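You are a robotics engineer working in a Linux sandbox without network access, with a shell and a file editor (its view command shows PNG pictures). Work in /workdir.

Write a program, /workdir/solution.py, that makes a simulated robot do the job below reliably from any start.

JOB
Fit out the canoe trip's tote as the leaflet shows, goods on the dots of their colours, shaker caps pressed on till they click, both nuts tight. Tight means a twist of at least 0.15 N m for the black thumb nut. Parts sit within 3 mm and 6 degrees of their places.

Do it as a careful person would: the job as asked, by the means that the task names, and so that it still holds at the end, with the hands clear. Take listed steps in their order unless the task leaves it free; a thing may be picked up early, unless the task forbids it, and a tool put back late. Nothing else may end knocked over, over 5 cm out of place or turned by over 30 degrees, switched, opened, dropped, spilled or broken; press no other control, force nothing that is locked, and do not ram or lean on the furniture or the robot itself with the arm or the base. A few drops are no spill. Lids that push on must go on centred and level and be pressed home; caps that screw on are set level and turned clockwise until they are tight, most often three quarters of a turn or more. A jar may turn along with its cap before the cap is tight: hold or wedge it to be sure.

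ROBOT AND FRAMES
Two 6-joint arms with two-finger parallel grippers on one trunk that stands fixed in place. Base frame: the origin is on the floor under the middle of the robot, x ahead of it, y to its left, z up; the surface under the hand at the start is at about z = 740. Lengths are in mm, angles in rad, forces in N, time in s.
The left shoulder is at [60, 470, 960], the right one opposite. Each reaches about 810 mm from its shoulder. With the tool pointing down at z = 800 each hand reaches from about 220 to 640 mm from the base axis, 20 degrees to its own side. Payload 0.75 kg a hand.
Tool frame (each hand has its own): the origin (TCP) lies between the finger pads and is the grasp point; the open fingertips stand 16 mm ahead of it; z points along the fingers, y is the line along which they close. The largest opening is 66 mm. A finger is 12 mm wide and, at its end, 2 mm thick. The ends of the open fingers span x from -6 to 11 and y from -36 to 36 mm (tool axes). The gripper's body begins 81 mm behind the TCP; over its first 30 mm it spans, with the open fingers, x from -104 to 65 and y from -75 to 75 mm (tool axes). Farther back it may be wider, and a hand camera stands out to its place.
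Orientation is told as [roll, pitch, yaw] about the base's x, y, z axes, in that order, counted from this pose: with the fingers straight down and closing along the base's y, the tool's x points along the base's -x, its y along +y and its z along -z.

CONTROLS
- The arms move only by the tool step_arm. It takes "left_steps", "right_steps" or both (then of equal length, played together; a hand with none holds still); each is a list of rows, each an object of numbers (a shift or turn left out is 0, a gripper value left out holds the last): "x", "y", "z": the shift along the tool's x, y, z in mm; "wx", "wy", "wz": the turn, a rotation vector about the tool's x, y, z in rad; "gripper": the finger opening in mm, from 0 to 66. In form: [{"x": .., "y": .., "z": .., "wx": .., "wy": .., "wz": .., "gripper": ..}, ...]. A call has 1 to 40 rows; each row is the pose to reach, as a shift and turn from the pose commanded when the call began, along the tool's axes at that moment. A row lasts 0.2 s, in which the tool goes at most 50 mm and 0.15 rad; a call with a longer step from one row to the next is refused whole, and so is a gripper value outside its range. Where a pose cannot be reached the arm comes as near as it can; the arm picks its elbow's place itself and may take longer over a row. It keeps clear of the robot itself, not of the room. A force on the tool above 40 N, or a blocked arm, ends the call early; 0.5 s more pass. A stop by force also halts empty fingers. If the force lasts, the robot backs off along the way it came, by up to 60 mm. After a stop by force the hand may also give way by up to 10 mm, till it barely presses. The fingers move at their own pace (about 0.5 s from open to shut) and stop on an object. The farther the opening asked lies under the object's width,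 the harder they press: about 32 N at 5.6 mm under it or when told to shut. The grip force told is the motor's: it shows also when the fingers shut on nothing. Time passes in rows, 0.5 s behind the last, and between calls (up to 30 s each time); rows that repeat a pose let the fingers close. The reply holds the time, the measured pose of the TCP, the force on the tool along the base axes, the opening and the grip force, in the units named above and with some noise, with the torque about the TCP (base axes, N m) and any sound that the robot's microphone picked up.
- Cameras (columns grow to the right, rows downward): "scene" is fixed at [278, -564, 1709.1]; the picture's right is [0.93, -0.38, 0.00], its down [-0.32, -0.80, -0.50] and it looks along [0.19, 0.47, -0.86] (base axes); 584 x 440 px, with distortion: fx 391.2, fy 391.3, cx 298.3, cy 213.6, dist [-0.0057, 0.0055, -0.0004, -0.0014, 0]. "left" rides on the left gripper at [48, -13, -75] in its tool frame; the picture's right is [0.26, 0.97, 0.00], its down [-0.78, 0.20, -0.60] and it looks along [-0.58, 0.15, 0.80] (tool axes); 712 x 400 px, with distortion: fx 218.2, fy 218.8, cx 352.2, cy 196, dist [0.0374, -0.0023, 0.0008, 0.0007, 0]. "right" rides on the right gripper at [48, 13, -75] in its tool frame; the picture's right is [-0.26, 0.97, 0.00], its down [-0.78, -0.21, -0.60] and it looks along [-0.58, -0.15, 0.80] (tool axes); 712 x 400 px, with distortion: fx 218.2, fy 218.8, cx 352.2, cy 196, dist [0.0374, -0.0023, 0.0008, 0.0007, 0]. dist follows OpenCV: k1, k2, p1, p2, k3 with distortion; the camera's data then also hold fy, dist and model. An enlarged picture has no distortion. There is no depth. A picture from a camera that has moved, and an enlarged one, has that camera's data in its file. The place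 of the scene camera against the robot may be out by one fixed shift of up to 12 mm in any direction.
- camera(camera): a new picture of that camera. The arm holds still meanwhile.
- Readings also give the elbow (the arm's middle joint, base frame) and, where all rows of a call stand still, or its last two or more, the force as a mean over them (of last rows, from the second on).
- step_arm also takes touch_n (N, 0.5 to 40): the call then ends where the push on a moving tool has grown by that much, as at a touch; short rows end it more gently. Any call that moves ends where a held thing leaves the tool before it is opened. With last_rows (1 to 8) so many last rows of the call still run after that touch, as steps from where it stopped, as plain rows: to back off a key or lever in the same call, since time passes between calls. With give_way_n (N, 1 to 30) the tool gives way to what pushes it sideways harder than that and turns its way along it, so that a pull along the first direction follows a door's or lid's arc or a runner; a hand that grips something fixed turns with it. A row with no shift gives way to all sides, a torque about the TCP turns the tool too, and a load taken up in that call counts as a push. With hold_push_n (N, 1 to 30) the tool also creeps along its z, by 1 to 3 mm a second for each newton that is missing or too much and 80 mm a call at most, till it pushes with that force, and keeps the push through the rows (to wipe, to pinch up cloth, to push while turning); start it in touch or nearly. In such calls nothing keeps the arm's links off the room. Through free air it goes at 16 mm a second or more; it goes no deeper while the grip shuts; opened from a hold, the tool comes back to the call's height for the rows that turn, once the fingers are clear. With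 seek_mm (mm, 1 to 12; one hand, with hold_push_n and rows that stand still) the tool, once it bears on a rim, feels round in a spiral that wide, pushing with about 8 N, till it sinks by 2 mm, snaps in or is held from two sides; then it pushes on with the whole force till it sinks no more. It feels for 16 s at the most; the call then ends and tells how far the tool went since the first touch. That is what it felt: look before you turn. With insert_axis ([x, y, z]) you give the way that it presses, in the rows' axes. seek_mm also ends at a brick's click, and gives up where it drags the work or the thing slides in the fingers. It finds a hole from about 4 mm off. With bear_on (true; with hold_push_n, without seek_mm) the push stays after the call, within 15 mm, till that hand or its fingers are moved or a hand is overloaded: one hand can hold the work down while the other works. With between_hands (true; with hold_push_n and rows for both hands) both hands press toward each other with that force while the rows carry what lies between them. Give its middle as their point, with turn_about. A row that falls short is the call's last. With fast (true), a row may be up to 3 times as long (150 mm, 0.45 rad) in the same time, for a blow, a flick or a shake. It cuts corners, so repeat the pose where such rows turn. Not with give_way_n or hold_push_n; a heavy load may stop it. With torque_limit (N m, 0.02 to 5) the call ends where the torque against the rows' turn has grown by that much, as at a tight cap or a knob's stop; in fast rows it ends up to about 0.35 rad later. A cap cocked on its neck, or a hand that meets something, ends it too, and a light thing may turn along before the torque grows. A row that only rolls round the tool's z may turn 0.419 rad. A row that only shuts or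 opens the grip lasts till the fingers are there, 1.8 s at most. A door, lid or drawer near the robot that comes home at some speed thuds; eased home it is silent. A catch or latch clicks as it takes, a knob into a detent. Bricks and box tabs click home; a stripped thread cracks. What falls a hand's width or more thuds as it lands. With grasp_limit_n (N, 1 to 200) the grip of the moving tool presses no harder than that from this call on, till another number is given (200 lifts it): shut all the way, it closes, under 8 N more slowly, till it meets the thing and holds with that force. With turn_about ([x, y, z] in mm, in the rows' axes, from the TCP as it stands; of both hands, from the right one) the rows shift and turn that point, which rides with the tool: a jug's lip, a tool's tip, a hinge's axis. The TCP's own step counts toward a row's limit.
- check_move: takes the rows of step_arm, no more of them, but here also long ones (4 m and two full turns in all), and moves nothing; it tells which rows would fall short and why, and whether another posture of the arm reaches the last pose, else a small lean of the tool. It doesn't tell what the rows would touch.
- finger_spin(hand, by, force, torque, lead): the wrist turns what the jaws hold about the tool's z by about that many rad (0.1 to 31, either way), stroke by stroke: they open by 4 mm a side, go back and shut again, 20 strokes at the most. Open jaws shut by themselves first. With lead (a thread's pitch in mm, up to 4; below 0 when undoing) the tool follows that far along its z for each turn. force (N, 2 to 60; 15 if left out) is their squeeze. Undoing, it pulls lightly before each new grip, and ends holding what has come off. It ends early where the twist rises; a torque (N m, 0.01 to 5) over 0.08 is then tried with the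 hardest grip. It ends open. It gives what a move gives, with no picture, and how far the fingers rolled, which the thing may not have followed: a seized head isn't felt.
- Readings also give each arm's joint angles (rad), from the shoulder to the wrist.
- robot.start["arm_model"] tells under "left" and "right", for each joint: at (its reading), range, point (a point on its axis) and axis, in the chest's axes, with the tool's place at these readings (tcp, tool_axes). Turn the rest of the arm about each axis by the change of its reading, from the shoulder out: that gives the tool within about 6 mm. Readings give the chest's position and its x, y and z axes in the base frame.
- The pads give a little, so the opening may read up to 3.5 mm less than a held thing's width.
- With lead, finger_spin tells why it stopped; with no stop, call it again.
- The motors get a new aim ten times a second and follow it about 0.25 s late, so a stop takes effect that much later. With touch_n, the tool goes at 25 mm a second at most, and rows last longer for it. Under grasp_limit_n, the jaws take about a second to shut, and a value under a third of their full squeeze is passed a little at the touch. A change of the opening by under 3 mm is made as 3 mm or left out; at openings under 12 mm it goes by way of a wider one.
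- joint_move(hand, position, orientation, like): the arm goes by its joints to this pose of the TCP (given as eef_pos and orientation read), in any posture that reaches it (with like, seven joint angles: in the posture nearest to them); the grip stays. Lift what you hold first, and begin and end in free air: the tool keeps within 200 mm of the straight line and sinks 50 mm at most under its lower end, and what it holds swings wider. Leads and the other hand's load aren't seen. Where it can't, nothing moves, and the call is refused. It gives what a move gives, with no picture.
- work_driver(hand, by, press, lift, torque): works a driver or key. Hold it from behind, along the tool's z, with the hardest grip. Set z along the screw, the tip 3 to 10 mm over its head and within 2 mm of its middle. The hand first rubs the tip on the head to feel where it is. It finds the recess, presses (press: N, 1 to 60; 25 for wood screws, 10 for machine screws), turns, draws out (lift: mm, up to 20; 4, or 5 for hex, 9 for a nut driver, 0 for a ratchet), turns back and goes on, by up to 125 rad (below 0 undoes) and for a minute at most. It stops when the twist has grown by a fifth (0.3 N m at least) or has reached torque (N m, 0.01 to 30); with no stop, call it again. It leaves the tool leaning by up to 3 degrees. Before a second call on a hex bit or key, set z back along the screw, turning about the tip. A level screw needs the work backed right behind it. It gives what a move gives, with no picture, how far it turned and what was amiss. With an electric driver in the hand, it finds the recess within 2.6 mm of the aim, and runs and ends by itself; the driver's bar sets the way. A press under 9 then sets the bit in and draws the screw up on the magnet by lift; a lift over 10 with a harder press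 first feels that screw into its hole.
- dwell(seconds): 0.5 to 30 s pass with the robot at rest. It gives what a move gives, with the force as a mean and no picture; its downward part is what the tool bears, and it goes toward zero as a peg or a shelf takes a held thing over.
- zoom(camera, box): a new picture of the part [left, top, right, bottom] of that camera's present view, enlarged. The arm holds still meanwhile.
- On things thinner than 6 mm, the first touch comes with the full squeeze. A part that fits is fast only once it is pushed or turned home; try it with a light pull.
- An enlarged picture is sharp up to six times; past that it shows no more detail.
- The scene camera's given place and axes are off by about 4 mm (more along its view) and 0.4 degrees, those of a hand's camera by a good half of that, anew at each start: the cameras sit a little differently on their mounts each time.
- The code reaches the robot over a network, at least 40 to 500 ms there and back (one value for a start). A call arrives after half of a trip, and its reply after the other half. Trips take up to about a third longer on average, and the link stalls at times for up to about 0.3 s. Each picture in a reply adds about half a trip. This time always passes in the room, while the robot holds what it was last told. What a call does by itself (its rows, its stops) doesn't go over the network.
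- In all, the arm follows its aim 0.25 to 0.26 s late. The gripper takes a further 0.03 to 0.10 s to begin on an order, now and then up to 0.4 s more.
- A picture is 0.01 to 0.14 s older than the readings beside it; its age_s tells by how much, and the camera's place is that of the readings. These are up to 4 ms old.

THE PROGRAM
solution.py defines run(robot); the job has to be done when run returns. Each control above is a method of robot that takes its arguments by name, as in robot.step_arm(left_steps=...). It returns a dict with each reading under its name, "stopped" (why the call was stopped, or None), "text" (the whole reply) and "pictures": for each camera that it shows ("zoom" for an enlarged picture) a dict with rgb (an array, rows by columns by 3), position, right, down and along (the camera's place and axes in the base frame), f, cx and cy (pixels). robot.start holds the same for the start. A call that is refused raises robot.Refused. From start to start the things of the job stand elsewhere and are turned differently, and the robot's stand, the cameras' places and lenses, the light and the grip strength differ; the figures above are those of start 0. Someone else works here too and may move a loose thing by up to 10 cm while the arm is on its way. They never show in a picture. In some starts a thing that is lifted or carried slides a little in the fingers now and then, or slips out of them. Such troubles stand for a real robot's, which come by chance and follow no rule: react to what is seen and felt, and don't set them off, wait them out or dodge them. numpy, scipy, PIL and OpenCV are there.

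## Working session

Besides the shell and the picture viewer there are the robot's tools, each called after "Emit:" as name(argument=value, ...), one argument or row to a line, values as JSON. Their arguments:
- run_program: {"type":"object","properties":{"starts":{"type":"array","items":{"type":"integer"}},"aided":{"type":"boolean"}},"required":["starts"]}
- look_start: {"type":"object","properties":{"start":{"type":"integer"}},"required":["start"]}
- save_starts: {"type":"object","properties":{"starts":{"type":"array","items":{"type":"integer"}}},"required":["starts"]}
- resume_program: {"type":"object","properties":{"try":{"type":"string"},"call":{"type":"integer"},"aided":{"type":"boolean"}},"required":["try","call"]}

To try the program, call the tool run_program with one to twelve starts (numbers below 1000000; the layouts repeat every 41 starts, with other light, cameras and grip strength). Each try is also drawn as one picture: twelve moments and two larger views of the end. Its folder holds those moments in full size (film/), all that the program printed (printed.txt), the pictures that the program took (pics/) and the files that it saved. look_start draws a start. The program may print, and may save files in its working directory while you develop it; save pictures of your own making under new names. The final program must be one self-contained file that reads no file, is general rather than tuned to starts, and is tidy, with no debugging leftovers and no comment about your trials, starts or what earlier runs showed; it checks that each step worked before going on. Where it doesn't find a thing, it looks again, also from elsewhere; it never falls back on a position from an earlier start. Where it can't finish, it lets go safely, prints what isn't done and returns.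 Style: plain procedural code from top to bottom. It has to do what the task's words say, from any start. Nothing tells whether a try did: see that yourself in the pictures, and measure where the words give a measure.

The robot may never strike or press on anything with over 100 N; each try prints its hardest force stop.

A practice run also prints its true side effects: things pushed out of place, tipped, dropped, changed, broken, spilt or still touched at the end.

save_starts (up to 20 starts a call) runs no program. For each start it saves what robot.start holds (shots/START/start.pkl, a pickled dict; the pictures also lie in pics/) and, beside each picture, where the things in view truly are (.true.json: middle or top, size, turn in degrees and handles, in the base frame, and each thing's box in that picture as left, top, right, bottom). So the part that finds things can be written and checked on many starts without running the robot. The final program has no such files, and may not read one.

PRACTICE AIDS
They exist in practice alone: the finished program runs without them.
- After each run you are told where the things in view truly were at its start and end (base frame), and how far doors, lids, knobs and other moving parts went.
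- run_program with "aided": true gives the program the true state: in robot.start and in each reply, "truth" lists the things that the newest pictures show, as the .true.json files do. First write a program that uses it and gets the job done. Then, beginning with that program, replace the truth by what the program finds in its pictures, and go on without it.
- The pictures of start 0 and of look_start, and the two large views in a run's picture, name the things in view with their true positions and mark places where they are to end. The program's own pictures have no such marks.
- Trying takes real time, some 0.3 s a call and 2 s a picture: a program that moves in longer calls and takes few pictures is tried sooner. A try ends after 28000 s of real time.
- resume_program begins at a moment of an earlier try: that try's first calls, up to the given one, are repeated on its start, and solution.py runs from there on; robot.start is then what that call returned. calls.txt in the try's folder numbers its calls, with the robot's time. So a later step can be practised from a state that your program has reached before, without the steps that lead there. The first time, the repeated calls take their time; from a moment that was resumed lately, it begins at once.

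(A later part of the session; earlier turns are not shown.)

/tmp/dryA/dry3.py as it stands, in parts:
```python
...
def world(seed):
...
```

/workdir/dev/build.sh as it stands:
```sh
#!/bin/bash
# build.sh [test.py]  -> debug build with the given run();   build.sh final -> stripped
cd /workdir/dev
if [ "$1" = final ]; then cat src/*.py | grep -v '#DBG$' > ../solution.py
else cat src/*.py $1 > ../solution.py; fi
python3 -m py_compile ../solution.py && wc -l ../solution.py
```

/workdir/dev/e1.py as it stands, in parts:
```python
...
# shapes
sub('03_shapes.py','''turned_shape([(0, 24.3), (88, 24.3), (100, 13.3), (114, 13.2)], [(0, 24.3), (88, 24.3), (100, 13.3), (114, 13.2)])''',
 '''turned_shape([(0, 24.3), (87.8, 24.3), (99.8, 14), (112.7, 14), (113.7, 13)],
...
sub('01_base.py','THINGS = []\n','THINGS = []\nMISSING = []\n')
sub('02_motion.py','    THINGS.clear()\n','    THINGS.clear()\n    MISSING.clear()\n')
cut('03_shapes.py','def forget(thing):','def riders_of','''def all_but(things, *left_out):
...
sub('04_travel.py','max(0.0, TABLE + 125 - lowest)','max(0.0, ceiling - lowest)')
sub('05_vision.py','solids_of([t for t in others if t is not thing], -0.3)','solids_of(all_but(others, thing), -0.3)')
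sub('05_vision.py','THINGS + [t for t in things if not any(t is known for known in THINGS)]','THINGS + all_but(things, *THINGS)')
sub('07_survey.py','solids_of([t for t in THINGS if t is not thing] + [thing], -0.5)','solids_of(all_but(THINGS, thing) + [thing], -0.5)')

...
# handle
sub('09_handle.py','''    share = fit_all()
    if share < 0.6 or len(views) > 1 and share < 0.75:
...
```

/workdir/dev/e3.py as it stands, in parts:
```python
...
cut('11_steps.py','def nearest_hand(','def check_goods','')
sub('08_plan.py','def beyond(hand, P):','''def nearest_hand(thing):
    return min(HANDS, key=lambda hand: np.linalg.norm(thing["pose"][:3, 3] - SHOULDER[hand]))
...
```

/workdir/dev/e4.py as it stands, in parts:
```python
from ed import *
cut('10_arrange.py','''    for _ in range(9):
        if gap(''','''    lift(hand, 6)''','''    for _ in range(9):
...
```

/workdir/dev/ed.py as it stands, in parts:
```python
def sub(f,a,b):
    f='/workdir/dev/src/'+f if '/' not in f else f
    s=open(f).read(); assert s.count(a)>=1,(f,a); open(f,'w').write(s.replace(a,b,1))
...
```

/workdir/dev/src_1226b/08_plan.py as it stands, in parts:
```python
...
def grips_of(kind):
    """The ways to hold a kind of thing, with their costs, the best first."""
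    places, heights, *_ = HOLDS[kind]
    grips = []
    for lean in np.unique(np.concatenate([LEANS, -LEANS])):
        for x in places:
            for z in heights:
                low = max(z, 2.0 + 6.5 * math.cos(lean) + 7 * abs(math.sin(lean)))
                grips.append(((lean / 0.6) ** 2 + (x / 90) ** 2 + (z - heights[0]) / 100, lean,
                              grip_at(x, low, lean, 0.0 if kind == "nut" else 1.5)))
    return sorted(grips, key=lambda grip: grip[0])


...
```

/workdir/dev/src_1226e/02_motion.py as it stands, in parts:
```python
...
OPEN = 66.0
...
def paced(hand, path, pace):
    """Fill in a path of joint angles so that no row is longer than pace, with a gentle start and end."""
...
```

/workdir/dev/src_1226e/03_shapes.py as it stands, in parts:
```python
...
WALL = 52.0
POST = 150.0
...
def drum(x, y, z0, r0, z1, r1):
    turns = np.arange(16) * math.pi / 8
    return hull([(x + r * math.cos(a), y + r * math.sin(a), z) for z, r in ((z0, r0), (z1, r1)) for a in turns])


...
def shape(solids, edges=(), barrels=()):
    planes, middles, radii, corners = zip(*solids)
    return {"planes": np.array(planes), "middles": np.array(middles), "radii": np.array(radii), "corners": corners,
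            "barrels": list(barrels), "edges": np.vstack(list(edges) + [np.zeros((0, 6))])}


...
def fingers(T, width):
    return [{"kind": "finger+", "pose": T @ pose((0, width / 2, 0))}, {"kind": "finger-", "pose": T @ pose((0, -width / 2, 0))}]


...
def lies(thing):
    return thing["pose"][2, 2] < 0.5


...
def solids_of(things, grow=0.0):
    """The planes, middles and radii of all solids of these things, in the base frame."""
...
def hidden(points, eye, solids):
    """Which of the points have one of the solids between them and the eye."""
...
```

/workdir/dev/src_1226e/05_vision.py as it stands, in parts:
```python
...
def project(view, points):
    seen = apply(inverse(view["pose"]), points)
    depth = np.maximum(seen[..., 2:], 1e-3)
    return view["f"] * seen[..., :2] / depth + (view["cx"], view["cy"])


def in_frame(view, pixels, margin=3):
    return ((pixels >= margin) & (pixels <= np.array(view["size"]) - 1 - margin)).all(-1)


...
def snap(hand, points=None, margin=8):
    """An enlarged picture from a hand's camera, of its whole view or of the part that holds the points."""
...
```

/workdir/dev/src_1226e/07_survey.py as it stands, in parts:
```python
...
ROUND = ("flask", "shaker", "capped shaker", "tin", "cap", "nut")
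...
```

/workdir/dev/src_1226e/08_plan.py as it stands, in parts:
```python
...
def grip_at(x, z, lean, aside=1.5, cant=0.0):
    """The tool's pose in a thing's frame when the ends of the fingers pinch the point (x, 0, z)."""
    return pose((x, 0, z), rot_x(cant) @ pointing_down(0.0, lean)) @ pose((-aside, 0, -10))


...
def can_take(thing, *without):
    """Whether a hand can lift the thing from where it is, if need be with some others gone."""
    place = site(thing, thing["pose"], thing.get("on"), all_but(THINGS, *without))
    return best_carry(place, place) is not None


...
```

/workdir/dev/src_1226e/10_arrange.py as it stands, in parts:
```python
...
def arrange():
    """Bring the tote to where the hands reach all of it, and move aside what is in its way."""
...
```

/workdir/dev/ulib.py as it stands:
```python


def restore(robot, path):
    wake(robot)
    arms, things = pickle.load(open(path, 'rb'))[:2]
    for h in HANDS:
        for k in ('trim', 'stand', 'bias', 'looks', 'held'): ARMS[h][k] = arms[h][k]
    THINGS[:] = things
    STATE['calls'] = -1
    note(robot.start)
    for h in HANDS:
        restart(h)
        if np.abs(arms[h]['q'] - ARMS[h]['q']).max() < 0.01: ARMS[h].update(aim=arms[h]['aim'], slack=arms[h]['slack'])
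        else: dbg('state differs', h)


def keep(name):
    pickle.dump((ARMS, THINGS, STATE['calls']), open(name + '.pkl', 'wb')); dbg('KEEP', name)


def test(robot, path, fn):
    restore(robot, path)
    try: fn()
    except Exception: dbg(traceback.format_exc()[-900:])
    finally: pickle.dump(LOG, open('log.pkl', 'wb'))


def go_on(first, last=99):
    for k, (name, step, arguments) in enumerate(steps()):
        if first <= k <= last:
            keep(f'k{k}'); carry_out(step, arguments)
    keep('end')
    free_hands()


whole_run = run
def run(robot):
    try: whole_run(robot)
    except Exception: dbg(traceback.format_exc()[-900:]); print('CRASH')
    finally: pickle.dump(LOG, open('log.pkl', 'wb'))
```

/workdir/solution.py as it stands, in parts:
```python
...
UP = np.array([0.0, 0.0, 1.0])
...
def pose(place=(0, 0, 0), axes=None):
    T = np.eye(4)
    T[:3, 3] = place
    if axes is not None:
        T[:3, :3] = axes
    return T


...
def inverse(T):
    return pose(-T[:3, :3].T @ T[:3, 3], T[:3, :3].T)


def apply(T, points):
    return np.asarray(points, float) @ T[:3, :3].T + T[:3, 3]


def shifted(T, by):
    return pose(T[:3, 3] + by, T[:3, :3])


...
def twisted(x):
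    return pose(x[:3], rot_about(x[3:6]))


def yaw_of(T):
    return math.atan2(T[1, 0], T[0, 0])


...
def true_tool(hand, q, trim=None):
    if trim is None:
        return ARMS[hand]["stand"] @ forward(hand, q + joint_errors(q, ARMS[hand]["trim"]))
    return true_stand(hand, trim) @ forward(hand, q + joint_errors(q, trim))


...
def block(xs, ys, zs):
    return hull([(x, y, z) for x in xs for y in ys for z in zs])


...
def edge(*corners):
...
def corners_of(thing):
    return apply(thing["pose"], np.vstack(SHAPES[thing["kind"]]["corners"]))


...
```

```bash
cd /workdir/dev; for f in src/*.py; do grep -n -v '#DBG$' $f | awk -v f=$(basename $f .py | cut -c1-2) '{i=index($0,":"); l=substr($0,i+1); if (length(l)>120) print f":"substr($0,1,i) l}'; done
```

```text
02:39:        ARMS[hand] = {"trim": np.zeros(30), "stand": np.eye(4), "bias": np.zeros(6), "slack": np.zeros(6), "held": None, "looks": 0}
02:85:    steps = [max(np.linalg.norm(b[:3, 3] - a[:3, 3]) / pace, np.linalg.norm(b[:3, :3] - a[:3, :3]) / 1.414 / (pace / 330),
02:172:    run = max((goal - q for q in starts if q is not None), key=lambda run: np.abs(run / (5, 9, 9, 13, 13, 3)).min(), default=0 * goal)
02:174:        rows = paced(hand, [arm["aim"], goal - run], 15.0) + [goal - run * t for t in (1.0, 0.72, 0.46, 0.24, 0.08, 0.0)]
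03:71:        solids += [block((-139.5, 139.5), (63.5 * s, 73.5 * s), (0, WALL)), block((129.5 * s, 139.5 * s), (-73.5, 73.5), (0, WALL)),
03:72:                   hull([(s * STUD_X + u * a, v * b, z) for u in (-1, 1) for v in (-1, 1) for a, b in ((7, 11.8), (5.8, 13))
03:75:        barrels += [((s * STUD_X + u, v, WALL + 10), 2, (s * STUD_X + u, v, POST - 4), 2) for u in (-5, 5) for v in (-11, 11)]
03:113:    solids = [hull([(x, s * y, 8 + t * z) for x in (-136, 136) for s in (-1, 1) for t in (-1, 1) for y, z in ((12, 5), (9, 8))])]
03:135:    "table": shape([block((0, 690), (-650, 650), (-40, 0))], [edge((350, 650, 0), (0, 650, 0), (0, -650, 0), (350, -650, 0))]),
03:145:    "shaker": turned_shape([(0, 23.9), (73.8, 23.9), (73.8, 18), (84, 18)], [(0, 23.9), (73.8, 23.9), (73.8, 18), (84, 18)]),
03:146:    "capped shaker": turned_shape([(0, 23.9), (85, 23.9), (85, 22.9), (89, 22.9)], [(0, 23.9), (74.4, 23.9), (89, 22.9)]),
03:156:    "base": shape([block((-300, 168), (-585, 585), (700, 830))] + [drum(x, y, 830, 100, 960, 100) for x, y, _ in SHOULDER.values()]),
03:162:    return [{"kind": "finger+", "pose": T @ pose((0, width / 2, 0))}, {"kind": "finger-", "pose": T @ pose((0, -width / 2, 0))}]
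03:171:        parts.append({"kind": "limb", "pose": pose(start, rot_z(math.atan2(y, x)) @ rot_y(math.atan2(math.hypot(x, y), z)))})
03:234:    point, solid = np.nonzero(((middles - eye) ** 2).sum(1) - along * (2 * (rays / length) @ (middles - eye).T - along) < radii ** 2)
04:76:        wanted = min([spare] + [room - 1.5 + 0.1 * np.linalg.norm(parts[2]["pose"][:3, 3] - place) for place, room in ends])
04:123:        middle = raised(hand, (start + goal) / 2 + rng.normal(size=6) * (0.3, 0.15, 0.3, 0, 0, 0.5), rng.uniform(40, 220))
05:40:    view = {"hand": hand, "q": q, "tool": true_tool(hand, q), "width": arm["width"], "rgb": rgb, "size": rgb.shape[1::-1],
05:51:        view["toned", coarse] = cv2.GaussianBlur(np.sqrt(view["rgb"].astype(np.float32) * 255), (0, 0), 0.4 + 0.4 * coarse)
05:131:                way = 1 if entry["item"] is thing or entry["item"] is thing.get("on") else -1 if entry["item"] is view else 0
05:162:        table = cv2.sepFilter2D(strength, -1, np.exp(-0.5 * (np.arange(-18, 19) / blur) ** 2), np.ones(1), borderType=cv2.BORDER_CONSTANT)
05:166:        trials = np.vstack([guesses, guesses[rng.integers(len(guesses), size=count)] + scale * rng.normal(size=(count, len(state)))])
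05:204:        entry.update(spread=spread[part] * entry["sigma"], weight=told[part, part] / np.outer(entry["sigma"], entry["sigma"]))
05:206:    return [(found[owners == i].mean() if (owners == i).any() else 0.0, int((owners == i).sum())) for i in range(len(things))]
05:221:        rays = np.column_stack([(u.ravel() - view["cx"]) / view["f"], (v.ravel() - view["cy"]) / view["f"], np.ones(u.size)])
06:4:                             np.radians([1e-3, 0.04, 0.08, 0.2, 0.2, 1e-3]), np.radians([0.1, 0.25, 0.1, 0.1, 0.1, 0.03]),
06:23:    uneven = np.sqrt(np.maximum(0, cv2.filter2D(image ** 2, -1, disc(0, 13, cell)) - cv2.filter2D(image, -1, disc(0, 13, cell)) ** 2).sum(2))
06:72:    view = dict(view, pose=frame @ twisted(least_squares(misfit, np.zeros(6), loss="soft_l1").x * scale) @ inverse(frame) @ first)
06:79:    return {"hand": view["hand"], "q": view["q"], "tote": inverse(view["pose"]) @ tote["pose"], "weight": entry["weight"]}
06:95:        return [root @ twist_of(seat @ camera(sight, trims[sight["hand"]]) @ sight["tote"]) for sight, root in zip(sights, roots)]
06:99:    x = least_squares(lambda x: np.concatenate(misfits(x) + [x[3:]]), first, loss="soft_l1", f_scale=3.0, x_scale="jac", max_nfev=25).x
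06:135:        chosen.append(max(stands, key=lambda q: min(np.linalg.norm((q - c) * (2, 2, 1.2, 2, 1.5, 0.5)) for c in chosen)))
06:144:        for x, y, yaw in ((470, 30, 0.0), (560, 30, 0.0), (400, 30, 0.0), (480, 30, 3.0), (480, 150, 0.0), (480, -100, 0.0)):
06:162:            view = snap(hand, apply(tote["pose"], [(a, b, c) for a in (-140, 140) for b in (-74, 74) for c in (0, WALL)]))
06:163:            sight = sight_of_tote(view, tote["pose"][:3, 3], 50, yaw_of(tote["pose"]) + np.radians([-8, -4, 0, 4, 8]), 0.5)
07:5:          ((340, 170), (500, 130), 0.0), ((330, 130), (390, -20), -0.9), ((260, 240), (390, 220), 0.0), ((270, 140), (290, 130), 0.0))
07:40:    "tote": {52: np.vstack([edge((-x, -y, 0), (x, -y, 0), (x, y, 0), (-x, y, 0), (-x, -y, 0)) for x, y in ((139.5, 73.5), (129.5, 63.5))])},
07:96:    heights, radius = {"nut": ((14.4,), 9), "cap": ((14,), 15), "flask": ((25, 45, 93), 24)}.get(thing["kind"], ((15, 30, 42), 23.9))
07:98:    points = apply(thing["pose"], [(*((20 if z == 93 else radius) * heading(a))[:2], z) for z in heights for a in turns])
07:141:    """Share out the places among the missing things by their scores; returns the things that got one and are now known."""
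07:197:    pattern = {24: np.vstack([edge((-42, y, 0), (42, y, 0)) for y in (-25.5, 25.5)] + [edge((x, -20, 0), (x, 20, 0)) for x in (-42, 42)])}
07:203:            tries.append([either_way(thing, on_its_side(thing["kind"], P), views, (-20, -10, 0, 10, 20)) for thing in wanted])
07:207:        adopt(wanted, [[score for score, _ in row] for row in tries], [[T for _, T in row] for row in tries], least, None)
08:25:    """The ways to hold a kind of thing, with their costs, the best first; the bar may be held canted where it is hemmed in.
08:36:                    grips.append((((abs(lean) - middle) / 0.6) ** 2 + (x / 90) ** 2 + abs(z - heights[0]) / 100 + 10 * abs(cant),
08:72:    """The turns of the thing about its upright at which this hand can work at the place with this grip, and their costs."""
08:86:                cost = (0.08 * max(0.0, 11 - room) + 0.02 * q[5] ** 2 + 0.03 * q[3] ** 2 + 4 * lies(place) * T[2, 1] ** 2
08:103:                            limit, best = total, {"cost": total, "hand": hand, "grip": grip, "from": a, "to": b, "onto": target}
08:147:    """The best carry to one of the first spots from which the hand goes on to the target, or lifts the thing if there is none."""
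08:164:    if thing["kind"] not in ROUND or not first or not second or direct and direct["cost"] < 0.6 * first["cost"] + second["cost"] + 1:
09:4:          + [pose((x, 0, z), rot_y(turn)) for x in (-5, 0, 5) for z in (-4, 0, 4, 8) for turn in (-0.1, 0, 0.1) if x or z])
09:103:            seen = in_frame(view, project(view, points), 20) & ~hidden(points, eye, blinds) & ~hidden(points, eye, solids_of(fingers(T, OPEN), 2.0))
09:106:    stands = [q for _, q in sorted(stands, key=lambda stand: -stand[0]) if room_for(moving_parts(hand, q), solids) >= FAR]
10:29:    """The hand and the grip on a long wall with which the tote can be slid through the stops; None if there are none."""
10:39:            tools = [shifted(stops[0] @ grip, 60 * UP)] + [W @ grip for W in stops] + [shifted(stops[-1] @ grip, 60 * UP)]
10:53:    jobs += [("short divider", flat(-np.sign(W[1, 0]) * PITCH, 0, math.pi / 2, FLOOR)), ("long divider", flat(0, 0, 0, FLOOR))]
10:55:    targets += [seat_site(good, tote, pose(dot), around_it + goods) for good, dot in zip(goods, DOTS) if dot[1] * W[0, 1] > 0]
10:69:    fixed = np.vstack([apply(thing["pose"], skin_of(thing)) for thing in named("rack") + named("leaflet") + named("long divider")])
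10:98:    spots.sort(key=lambda P: np.linalg.norm(P[:3, 3] - thing["pose"][:3, 3]) + 5 * min(beyond(hand, P) for hand in HANDS))
10:151:            goal = tote["pose"] @ pose((0, -math.copysign(20, apply(inverse(tote["pose"]), hemmed["pose"][:3, 3])[1]), 0))
10:180:    stands = [joints_for(hand, thing["pose"] @ grip_at(-back, HOLDS[thing["kind"]][3] + 25, 1.05)) for back in range(0, 60, 5)]
10:251:        if np.linalg.norm(other["pose"][:3, 3] - thing["pose"][:3, 3]) < 250 and can_take(thing, other) and can_take(other):
10:259:    """Bring the thing into the hand that can take it to its seat on the base; returns that hand and the seat as turned for it."""
11:12:    turn = next((turn for turn in turns if joints_for(hand, over(hand, P @ pose(axes=rot_z(turn)), high), -0.05) is not None), 0.0)
11:18:        check_held([snap(hand, np.vstack([around(tote["pose"] @ seat, 70, 60), around(tote["pose"], 70, 60), corners_of(thing)])),
```

```bash
cd /workdir/dev; cp ../solution.py /tmp/before.py; cat > wrap.py <<'E'
import glob,io,tokenize
B={'02:39':'"held": None','02:85':'np.linalg.norm(b[:3, :3]','02:172':'key=lambda run',
'03:71':'block((129.5 * s','03:72':'for a, b in ((7','03:75':'for u in (-5','03:113':'for x in (-136','03:135':'[edge((350','03:145':'[(0, 23.9), (73.8, 23.9), (73.8, 18), (84, 18)]),',
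'03:146':'[(0, 23.9), (74.4','03:156':'+ [drum','03:162':'{"kind": "finger-"','03:171':'"pose": pose(start','03:234':'- along * (2',
'04:76':'for place, room','04:123':'rng.uniform(40','05:40':'"rgb": rgb','05:51':'(0, 0), 0.4','05:162':'borderType','05:166':'+ scale *','05:204':'weight=told','05:206':'for i in range(len(th','05:221':'np.ones(u.size)',
'06:4':'np.radians([0.1, 0.25','06:23':'- cv2.filter2D(image, -1','06:79':'"weight":','06:95':'for sight, root','06:99':'loss="soft','06:135':'for c in chosen','06:144':'(480, 30, 3.0)','06:162':'for a in (-140','06:163':'yaw_of(tote',
'07:5':'((270, 140)','07:40':'for x, y in ((139.5','07:98':'for z in heights','07:197':'+ [edge((x, -20','07:203':'for thing in wanted','07:207':'[[T for _','08:36':'+ abs(z','08:86':'+ 4 * lies','08:103':'"onto"',
'09:4':'for x in (-5','09:106':'if room_for','10:53':'("long divider"','10:55':'for good, dot','10:69':'for thing in named','10:98':'+ 5 * min','10:180':'for back in','11:12':'if joints_for','11:18':'corners_of(thing)])'}
for f in sorted(glob.glob('src/*.py')):
    L=open(f).read().split('\n'); key=f[4:6]
    for n in sorted((int(k[3:]) for k in B if k[:2]==key),reverse=True):
        l=L[n-1]; s=B[f'{key}:{n}']; c=l.rindex(s); stack=[]
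        for t in tokenize.generate_tokens(io.StringIO('\n'.join(L)).readline):
            if t.start>=(n,c): break
            if t.type==tokenize.OP and t.string in '([{': stack.append(t.end[1])
            if t.type==tokenize.OP and t.string in ')]}': stack.pop()
        assert stack,(f,n)
        L[n-1:n]=[l[:c].rstrip(),' '*stack[-1]+l[c:]]
    open(f,'w').write('\n'.join(L))
E
python3 wrap.py; ./build.sh final; python3 - <<'E'
import ast
print(ast.dump(ast.parse(open('/tmp/before.py').read()))==ast.dump(ast.parse(open('/workdir/solution.py').read())))
E
for f in src/*.py; do grep -n -v '#DBG$' $f | awk -v f=$(basename $f .py | cut -c1-2) '{i=index($0,":"); l=substr($0,i+1); if (length(l)>120) print f":"substr($0,1,i) l}'; done; diff /tmp/before.py ../solution.py | grep '^>' | cut -c3-
```

```text
2458 ../solution.py
True
02:177:        rows = paced(hand, [arm["aim"], goal - run], 15.0) + [goal - run * t for t in (1.0, 0.72, 0.46, 0.24, 0.08, 0.0)]
05:133:                way = 1 if entry["item"] is thing or entry["item"] is thing.get("on") else -1 if entry["item"] is view else 0
06:74:    view = dict(view, pose=frame @ twisted(least_squares(misfit, np.zeros(6), loss="soft_l1").x * scale) @ inverse(frame) @ first)
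07:98:    heights, radius = {"nut": ((14.4,), 9), "cap": ((14,), 15), "flask": ((25, 45, 93), 24)}.get(thing["kind"], ((15, 30, 42), 23.9))
07:144:    """Share out the places among the missing things by their scores; returns the things that got one and are now known."""
08:25:    """The ways to hold a kind of thing, with their costs, the best first; the bar may be held canted where it is hemmed in.
08:73:    """The turns of the thing about its upright at which this hand can work at the place with this grip, and their costs."""
08:150:    """The best carry to one of the first spots from which the hand goes on to the target, or lifts the thing if there is none."""
08:167:    if thing["kind"] not in ROUND or not first or not second or direct and direct["cost"] < 0.6 * first["cost"] + second["cost"] + 1:
09:104:            seen = in_frame(view, project(view, points), 20) & ~hidden(points, eye, blinds) & ~hidden(points, eye, solids_of(fingers(T, OPEN), 2.0))
10:29:    """The hand and the grip on a long wall with which the tote can be slid through the stops; None if there are none."""
10:39:            tools = [shifted(stops[0] @ grip, 60 * UP)] + [W @ grip for W in stops] + [shifted(stops[-1] @ grip, 60 * UP)]
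10:155:            goal = tote["pose"] @ pose((0, -math.copysign(20, apply(inverse(tote["pose"]), hemmed["pose"][:3, 3])[1]), 0))
10:256:        if np.linalg.norm(other["pose"][:3, 3] - thing["pose"][:3, 3]) < 250 and can_take(thing, other) and can_take(other):
10:264:    """Bring the thing into the hand that can take it to its seat on the base; returns that hand and the seat as turned for it."""
        ARMS[hand] = {"trim": np.zeros(30), "stand": np.eye(4), "bias": np.zeros(6), "slack": np.zeros(6),
                      "held": None, "looks": 0}
    steps = [max(np.linalg.norm(b[:3, 3] - a[:3, 3]) / pace,
                 np.linalg.norm(b[:3, :3] - a[:3, :3]) / 1.414 / (pace / 330),
    run = max((goal - q for q in starts if q is not None),
              key=lambda run: np.abs(run / (5, 9, 9, 13, 13, 3)).min(), default=0 * goal)
        solids += [block((-139.5, 139.5), (63.5 * s, 73.5 * s), (0, WALL)),
                   block((129.5 * s, 139.5 * s), (-73.5, 73.5), (0, WALL)),
                   hull([(s * STUD_X + u * a, v * b, z) for u in (-1, 1) for v in (-1, 1)
                         for a, b in ((7, 11.8), (5.8, 13))
        barrels += [((s * STUD_X + u, v, WALL + 10), 2, (s * STUD_X + u, v, POST - 4), 2)
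                    for u in (-5, 5) for v in (-11, 11)]
    solids = [hull([(x, s * y, 8 + t * z)
                    for x in (-136, 136) for s in (-1, 1) for t in (-1, 1) for y, z in ((12, 5), (9, 8))])]
    "table": shape([block((0, 690), (-650, 650), (-40, 0))],
                   [edge((350, 650, 0), (0, 650, 0), (0, -650, 0), (350, -650, 0))]),
    "shaker": turned_shape([(0, 23.9), (73.8, 23.9), (73.8, 18), (84, 18)],
                           [(0, 23.9), (73.8, 23.9), (73.8, 18), (84, 18)]),
    "capped shaker": turned_shape([(0, 23.9), (85, 23.9), (85, 22.9), (89, 22.9)],
                                  [(0, 23.9), (74.4, 23.9), (89, 22.9)]),
    "base": shape([block((-300, 168), (-585, 585), (700, 830))]
                  + [drum(x, y, 830, 100, 960, 100) for x, y, _ in SHOULDER.values()]),
    return [{"kind": "finger+", "pose": T @ pose((0, width / 2, 0))},
            {"kind": "finger-", "pose": T @ pose((0, -width / 2, 0))}]
        parts.append({"kind": "limb",
                      "pose": pose(start, rot_z(math.atan2(y, x)) @ rot_y(math.atan2(math.hypot(x, y), z)))})
    point, solid = np.nonzero(((middles - eye) ** 2).sum(1)
                              - along * (2 * (rays / length) @ (middles - eye).T - along) < radii ** 2)
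        wanted = min([spare] + [room - 1.5 + 0.1 * np.linalg.norm(parts[2]["pose"][:3, 3] - place)
                                for place, room in ends])
        middle = raised(hand, (start + goal) / 2 + rng.normal(size=6) * (0.3, 0.15, 0.3, 0, 0, 0.5),
                        rng.uniform(40, 220))
    view = {"hand": hand, "q": q, "tool": true_tool(hand, q), "width": arm["width"],
            "rgb": rgb, "size": rgb.shape[1::-1],
        view["toned", coarse] = cv2.GaussianBlur(np.sqrt(view["rgb"].astype(np.float32) * 255),
                                                 (0, 0), 0.4 + 0.4 * coarse)
        table = cv2.sepFilter2D(strength, -1, np.exp(-0.5 * (np.arange(-18, 19) / blur) ** 2), np.ones(1),
                                borderType=cv2.BORDER_CONSTANT)
        trials = np.vstack([guesses, guesses[rng.integers(len(guesses), size=count)]
                            + scale * rng.normal(size=(count, len(state)))])
        entry.update(spread=spread[part] * entry["sigma"],
                     weight=told[part, part] / np.outer(entry["sigma"], entry["sigma"]))
    return [(found[owners == i].mean() if (owners == i).any() else 0.0, int((owners == i).sum()))
            for i in range(len(things))]
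        rays = np.column_stack([(u.ravel() - view["cx"]) / view["f"], (v.ravel() - view["cy"]) / view["f"],
                                np.ones(u.size)])
                             np.radians([1e-3, 0.04, 0.08, 0.2, 0.2, 1e-3]),
                             np.radians([0.1, 0.25, 0.1, 0.1, 0.1, 0.03]),
    uneven = np.sqrt(np.maximum(0, cv2.filter2D(image ** 2, -1, disc(0, 13, cell))
                                - cv2.filter2D(image, -1, disc(0, 13, cell)) ** 2).sum(2))
    return {"hand": view["hand"], "q": view["q"], "tote": inverse(view["pose"]) @ tote["pose"],
            "weight": entry["weight"]}
        return [root @ twist_of(seat @ camera(sight, trims[sight["hand"]]) @ sight["tote"])
                for sight, root in zip(sights, roots)]
    x = least_squares(lambda x: np.concatenate(misfits(x) + [x[3:]]), first,
                      loss="soft_l1", f_scale=3.0, x_scale="jac", max_nfev=25).x
        chosen.append(max(stands, key=lambda q: min(np.linalg.norm((q - c) * (2, 2, 1.2, 2, 1.5, 0.5))
                                                    for c in chosen)))
        for x, y, yaw in ((470, 30, 0.0), (560, 30, 0.0), (400, 30, 0.0),
                          (480, 30, 3.0), (480, 150, 0.0), (480, -100, 0.0)):
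            view = snap(hand, apply(tote["pose"], [(a, b, c)
                                                   for a in (-140, 140) for b in (-74, 74) for c in (0, WALL)]))
            sight = sight_of_tote(view, tote["pose"][:3, 3], 50,
                                  yaw_of(tote["pose"]) + np.radians([-8, -4, 0, 4, 8]), 0.5)
          ((340, 170), (500, 130), 0.0), ((330, 130), (390, -20), -0.9), ((260, 240), (390, 220), 0.0),
          ((270, 140), (290, 130), 0.0))
    "tote": {52: np.vstack([edge((-x, -y, 0), (x, -y, 0), (x, y, 0), (-x, y, 0), (-x, -y, 0))
                            for x, y in ((139.5, 73.5), (129.5, 63.5))])},
    points = apply(thing["pose"], [(*((20 if z == 93 else radius) * heading(a))[:2], z)
                                   for z in heights for a in turns])
    pattern = {24: np.vstack([edge((-42, y, 0), (42, y, 0)) for y in (-25.5, 25.5)]
                             + [edge((x, -20, 0), (x, 20, 0)) for x in (-42, 42)])}
            tries.append([either_way(thing, on_its_side(thing["kind"], P), views, (-20, -10, 0, 10, 20))
                          for thing in wanted])
        adopt(wanted, [[score for score, _ in row] for row in tries],
              [[T for _, T in row] for row in tries], least, None)
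                    grips.append((((abs(lean) - middle) / 0.6) ** 2 + (x / 90) ** 2
                                  + abs(z - heights[0]) / 100 + 10 * abs(cant),
                cost = (0.08 * max(0.0, 11 - room) + 0.02 * q[5] ** 2 + 0.03 * q[3] ** 2
                        + 4 * lies(place) * T[2, 1] ** 2
                            limit, best = total, {"cost": total, "hand": hand, "grip": grip, "from": a, "to": b,
                                                  "onto": target}
          + [pose((x, 0, z), rot_y(turn))
             for x in (-5, 0, 5) for z in (-4, 0, 4, 8) for turn in (-0.1, 0, 0.1) if x or z])
    stands = [q for _, q in sorted(stands, key=lambda stand: -stand[0])
              if room_for(moving_parts(hand, q), solids) >= FAR]
    jobs += [("short divider", flat(-np.sign(W[1, 0]) * PITCH, 0, math.pi / 2, FLOOR)),
             ("long divider", flat(0, 0, 0, FLOOR))]
    targets += [seat_site(good, tote, pose(dot), around_it + goods)
                for good, dot in zip(goods, DOTS) if dot[1] * W[0, 1] > 0]
    fixed = np.vstack([apply(thing["pose"], skin_of(thing))
                       for thing in named("rack") + named("leaflet") + named("long divider")])
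    spots.sort(key=lambda P: np.linalg.norm(P[:3, 3] - thing["pose"][:3, 3])
               + 5 * min(beyond(hand, P) for hand in HANDS))
    stands = [joints_for(hand, thing["pose"] @ grip_at(-back, HOLDS[thing["kind"]][3] + 25, 1.05))
              for back in range(0, 60, 5)]
    turn = next((turn for turn in turns
                 if joints_for(hand, over(hand, P @ pose(axes=rot_z(turn)), high), -0.05) is not None), 0.0)
        check_held([snap(hand, np.vstack([around(tote["pose"] @ seat, 70, 60), around(tote["pose"], 70, 60),
                                          corners_of(thing)])),
```

```bash
cd /workdir/dev; cat > e8.py <<'E'
from ed import *
sub('02_motion.py','''        rows = paced(hand, [arm["aim"], goal - run], 15.0) + [goal - run * t for t in (1.0, 0.72, 0.46, 0.24, 0.08, 0.0)]
''','''        rows = paced(hand, [arm["aim"], goal - run], 15.0)
        rows += [goal - run * t for t in (1.0, 0.72, 0.46, 0.24, 0.08, 0.0)]
''')
sub('03_shapes.py','''for a, b in ((7, 11.8), (5.8, 13))
                         for z in (4, POST)]), drum(''','''for a, b in ((7, 11.8), (5.8, 13)) for z in (4, POST)]),
                   drum(''')
sub('05_vision.py','''                way = 1 if entry["item"] is thing or entry["item"] is thing.get("on") else -1 if entry["item"] is view else 0
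''','''                item = entry["item"]
                way = 1 if item is thing or item is thing.get("on") else -1 if item is view else 0
''')
sub('05_vision.py','''    view = {"hand": hand, "q": q, "tool": true_tool(hand, q), "width": arm["width"],
            "rgb": rgb, "size": rgb.shape[1::-1],
            "f":''','''    view = {"hand": hand, "q": q, "tool": true_tool(hand, q), "width": arm["width"], "rgb": rgb,
            "size": rgb.shape[1::-1], "f":''')
sub('06_calib.py','''    view = dict(view, pose=frame @ twisted(least_squares(misfit, np.zeros(6), loss="soft_l1").x * scale) @ inverse(frame) @ first)
''','''    change = least_squares(misfit, np.zeros(6), loss="soft_l1").x * scale
    view = dict(view, pose=frame @ twisted(change) @ inverse(frame) @ first)
''')
sub('06_calib.py','''            view = snap(hand, apply(tote["pose"], [(a, b, c)
                                                   for a in (-140, 140) for b in (-74, 74) for c in (0, WALL)]))
''','''            corners = [(a, b, c) for a in (-140, 140) for b in (-74, 74) for c in (0, WALL)]
            view = snap(hand, apply(tote["pose"], corners))
''')
sub('07_survey.py','''    heights, radius = {"nut": ((14.4,), 9), "cap": ((14,), 15), "flask": ((25, 45, 93), 24)}.get(thing["kind"], ((15, 30, 42), 23.9))
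''','''    bands = {"nut": ((14.4,), 9), "cap": ((14,), 15), "flask": ((25, 45, 93), 24)}
    heights, radius = bands.get(thing["kind"], ((15, 30, 42), 23.9))
''')
sub('07_survey.py','by their scores; returns the things that got one and are now known.','by their scores; returns the things that got one.')
sub('08_plan.py','''the best first; the bar may be held canted where it is hemmed in.

    A good that lies, and is to be laid down again, is held sideways.''','''the best first.

    The bar may be held canted where it is hemmed in. A good that lies, and is to be laid down again, is held sideways.''')
sub('08_plan.py','The turns of the thing about its upright at which this hand can work at the place with this grip, and their costs.','The turns of the thing about its axis at which the hand can work at the place with this grip, with costs.')
sub('08_plan.py','The best carry to one of the first spots from which the hand goes on to the target, or lifts the thing if there is none.','The best carry to one of the first spots from which the hand can lift the thing and go on to any target.')
sub('08_plan.py','''    if thing["kind"] not in ROUND or not first or not second or direct and direct["cost"] < 0.6 * first["cost"] + second["cost"] + 1:
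''','''    if (thing["kind"] not in ROUND or not first or not second
            or direct and direct["cost"] < 0.6 * first["cost"] + second["cost"] + 1):
''')
sub('08_plan.py','''                cost = (0.08 * max(0.0, 11 - room) + 0.02 * q[5] ** 2 + 0.03 * q[3] ** 2
                        + 4 * lies(place) * T[2, 1] ** 2
                        + 2''','''                cost = (0.08 * max(0.0, 11 - room) + 0.02 * q[5] ** 2 + 0.03 * q[3] ** 2
                        + 4 * lies(place) * T[2, 1] ** 2 + 2''')
sub('08_plan.py','''                    grips.append((((abs(lean) - middle) / 0.6) ** 2 + (x / 90) ** 2
                                  + abs(z - heights[0]) / 100 + 10 * abs(cant),
                                  grip_at(x, low, lean, 0.0 if kind == "nut" else 1.5, cant)))
''','''                    cost = ((abs(lean) - middle) / 0.6) ** 2 + (x / 90) ** 2 + abs(z - heights[0]) / 100
                    grips.append((cost + 10 * abs(cant), grip_at(x, low, lean, 0.0 if kind == "nut" else 1.5, cant)))
''')
sub('08_plan.py','''                            limit, best = total, {"cost": total, "hand": hand, "grip": grip, "from": a, "to": b,
                                                  "onto": target}
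''','''                            limit = total
                            best = {"cost": total, "hand": hand, "grip": grip, "from": a, "to": b, "onto": target}
''')
sub('09_handle.py','''            seen = in_frame(view, project(view, points), 20) & ~hidden(points, eye, blinds) & ~hidden(points, eye, solids_of(fingers(T, OPEN), 2.0))
''','''            seen = (in_frame(view, project(view, points), 20) & ~hidden(points, eye, blinds)
                    & ~hidden(points, eye, solids_of(fingers(T, OPEN), 2.0)))
''')
sub('10_arrange.py','can be slid through the stops; None if there are none.','can be slid through the stops, or None.')
sub('10_arrange.py','''            tools = [shifted(stops[0] @ grip, 60 * UP)] + [W @ grip for W in stops] + [shifted(stops[-1] @ grip, 60 * UP)]
''','''            tools = [W @ grip for W in stops]
            tools = [shifted(tools[0], 60 * UP), *tools, shifted(tools[-1], 60 * UP)]
''')
sub('10_arrange.py','''            goal = tote["pose"] @ pose((0, -math.copysign(20, apply(inverse(tote["pose"]), hemmed["pose"][:3, 3])[1]), 0))
''','''            side = apply(inverse(tote["pose"]), hemmed["pose"][:3, 3])[1]
            goal = tote["pose"] @ pose((0, -math.copysign(20, side), 0))
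''')
sub('10_arrange.py','''        if np.linalg.norm(other["pose"][:3, 3] - thing["pose"][:3, 3]) < 250 and can_take(thing, other) and can_take(other):
''','''        near = np.linalg.norm(other["pose"][:3, 3] - thing["pose"][:3, 3]) < 250
        if near and can_take(thing, other) and can_take(other):
''')
sub('10_arrange.py','Bring the thing into the hand that can take it to its seat on the base; returns that hand and the seat as turned for it.','Bring the thing into a hand that can take it to its seat; returns that hand and the seat as turned for it.')
E
python3 e8.py; ./build.sh final; python3 lint.py | cut -c1-200; sed -n '22,36p;2415,2425p' ../solution.py; grep -n -B4 "^def off_tote\|^def corners_of\|^def note\|^def steps" ../solution.py | head -40
```

```text
2464 ../solution.py
undefined []
long []
>120: 0
def spacing 33
def spacing 2077
def spacing 2423
[]
['xyz', 'force', 'x', 'y', 'z', 'wx', 'wy', 'wz', 'stopped', 'out of reach', 'snap', 'right palm', 'stable', 'pictures', 'zoom', 'down', 'along', 'position', 'jac', 'there is no place for the tote whe
ARMS = {}
THINGS = []
MISSING = []


class Trouble(Exception):
    """A step did not come out as it should."""


# ---------------------------------------------------------------- poses

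def rot_x(a):
    c, s = math.cos(a), math.sin(a)
    return np.array([[1.0, 0, 0], [0, c, -s], [0, s, c]])

        let_go(hand, OPEN, 25)
        if tight >= 2 and nut_height(hand, nut, seat) < 2.5:
            return
    raise Trouble("the nut doesn't get tight")


# ---------------------------------------------------------------- the job

def steps():
    """The steps in the leaflet's order, as (what it is for, function, arguments)."""
    inner_first = sorted(GOODS, key=lambda name: (-GOODS[name][2], abs(GOODS[name][1])))
202-OPEN = 66.0
203-SPREAD = np.random.default_rng(0).random(20000)
204-
205-
206:def note(reply):
--
1651-          + [pose((x, 0, z), rot_y(turn))
1652-             for x in (-5, 0, 5) for z in (-4, 0, 4, 8) for turn in (-0.1, 0, 0.1) if x or z])
1653-
1654-
1655:def corners_of(thing):
--
1915-
1916-LOW = ("bar", "cap", "nut")
1917-
1918-
1919:def off_tote(points, W):
--
2419-
2420-
2421-# ---------------------------------------------------------------- the job
2422-
2423:def steps():
```

```bash
cd /workdir/dev; ./build.sh ulib.py; (python3 dry3.py 0 3 7 16 > /tmp/a1 & python3 dry3.py 9 12 25 38 > /tmp/a2; wait); cat /tmp/a1 /tmp/a2 | cut -c1-170
```

```text
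2549 ../solution.py
Still running in the background as job /tmp/bash_jobs.1000/36425754cd5c (pid 10371).
```

```bash
cat /tmp/bash_jobs.1000/36425754cd5c/stdout; uptime; ps aux --sort=-%cpu | head -4 | cut -c1-150
```

```text
2549 ../solution.py
0 ok | tote ([351.0, 10.0], -90, 2.0) aside 1 tip 0 relays 1 worst (1.2, 'salt shaker') 80s (36, "the tote's place")
3 ok | tote ([406.0, 10.0], 90, 3.2) aside 1 tip 0 relays 3 worst (1.6, 'cap') 88s (34, "the tote's place")
7 ok | tote ([408.0, 79.0], -86, 1.7) aside 0 tip 0 relays 5 worst (1.2, 'syrup flask') 140s (30, "the tote's place")
16 ok | tote ([333.0, 70.0], 90, 2.5) aside 1 tip 0 relays 3 worst (1.4, 'cinnamon shaker') 597s (544, "the tote's place")
9 ok | tote ([361.0, -30.0], 90, 3.6) aside 1 tip 0 relays 1 worst (1.3, 'oil flask') 74s (33, "the tote's place")
12 ok | tote ([375.0, 50.0], -90, 2.3) aside 1 tip 0 relays 3 worst (1.2, 'salt shaker') 118s (54, "the tote's place")
25 ok | tote ([302.0, 50.0], 90, 2.6) aside 1 tip 0 relays 2 worst (1.7, 'cinnamon shaker') 572s (489, "the tote's place")
38 ok | tote ([383.0, 30.0], -78, 2.0) aside 1 tip 0 relays 2 worst (1.1, 'pepper shaker') 131s (57, "the tote's place")
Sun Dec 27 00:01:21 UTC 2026
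 00:01:34 up  7:26,  0 users,  load average: 2.47, 3.24, 2.61
USER       PID %CPU %MEM    VSZ   RSS TTY      STAT START   TIME COMMAND
root         1  0.4  0.3  67684 14792 ?        S<Ll Dec26   1:54 /process_api --firecracker-init --addr 0.0.0.0:2024 --max-ws-buffer-size 32768 --bloc
root       677  0.3  0.0      0     0 ?        I    Dec26   1:24 [kdamond.0]
```

```bash
cd /workdir/dev; cat > q39.py <<'E'
from dry3 import *
world(int(sys.argv[1])); t0=time.time(); c0=time.process_time(); arrange(); print(time.time()-t0,time.process_time()-c0)
E
timeout 300 python3 q39.py 16
```

```text
136.83068418502808 261.223475526
```

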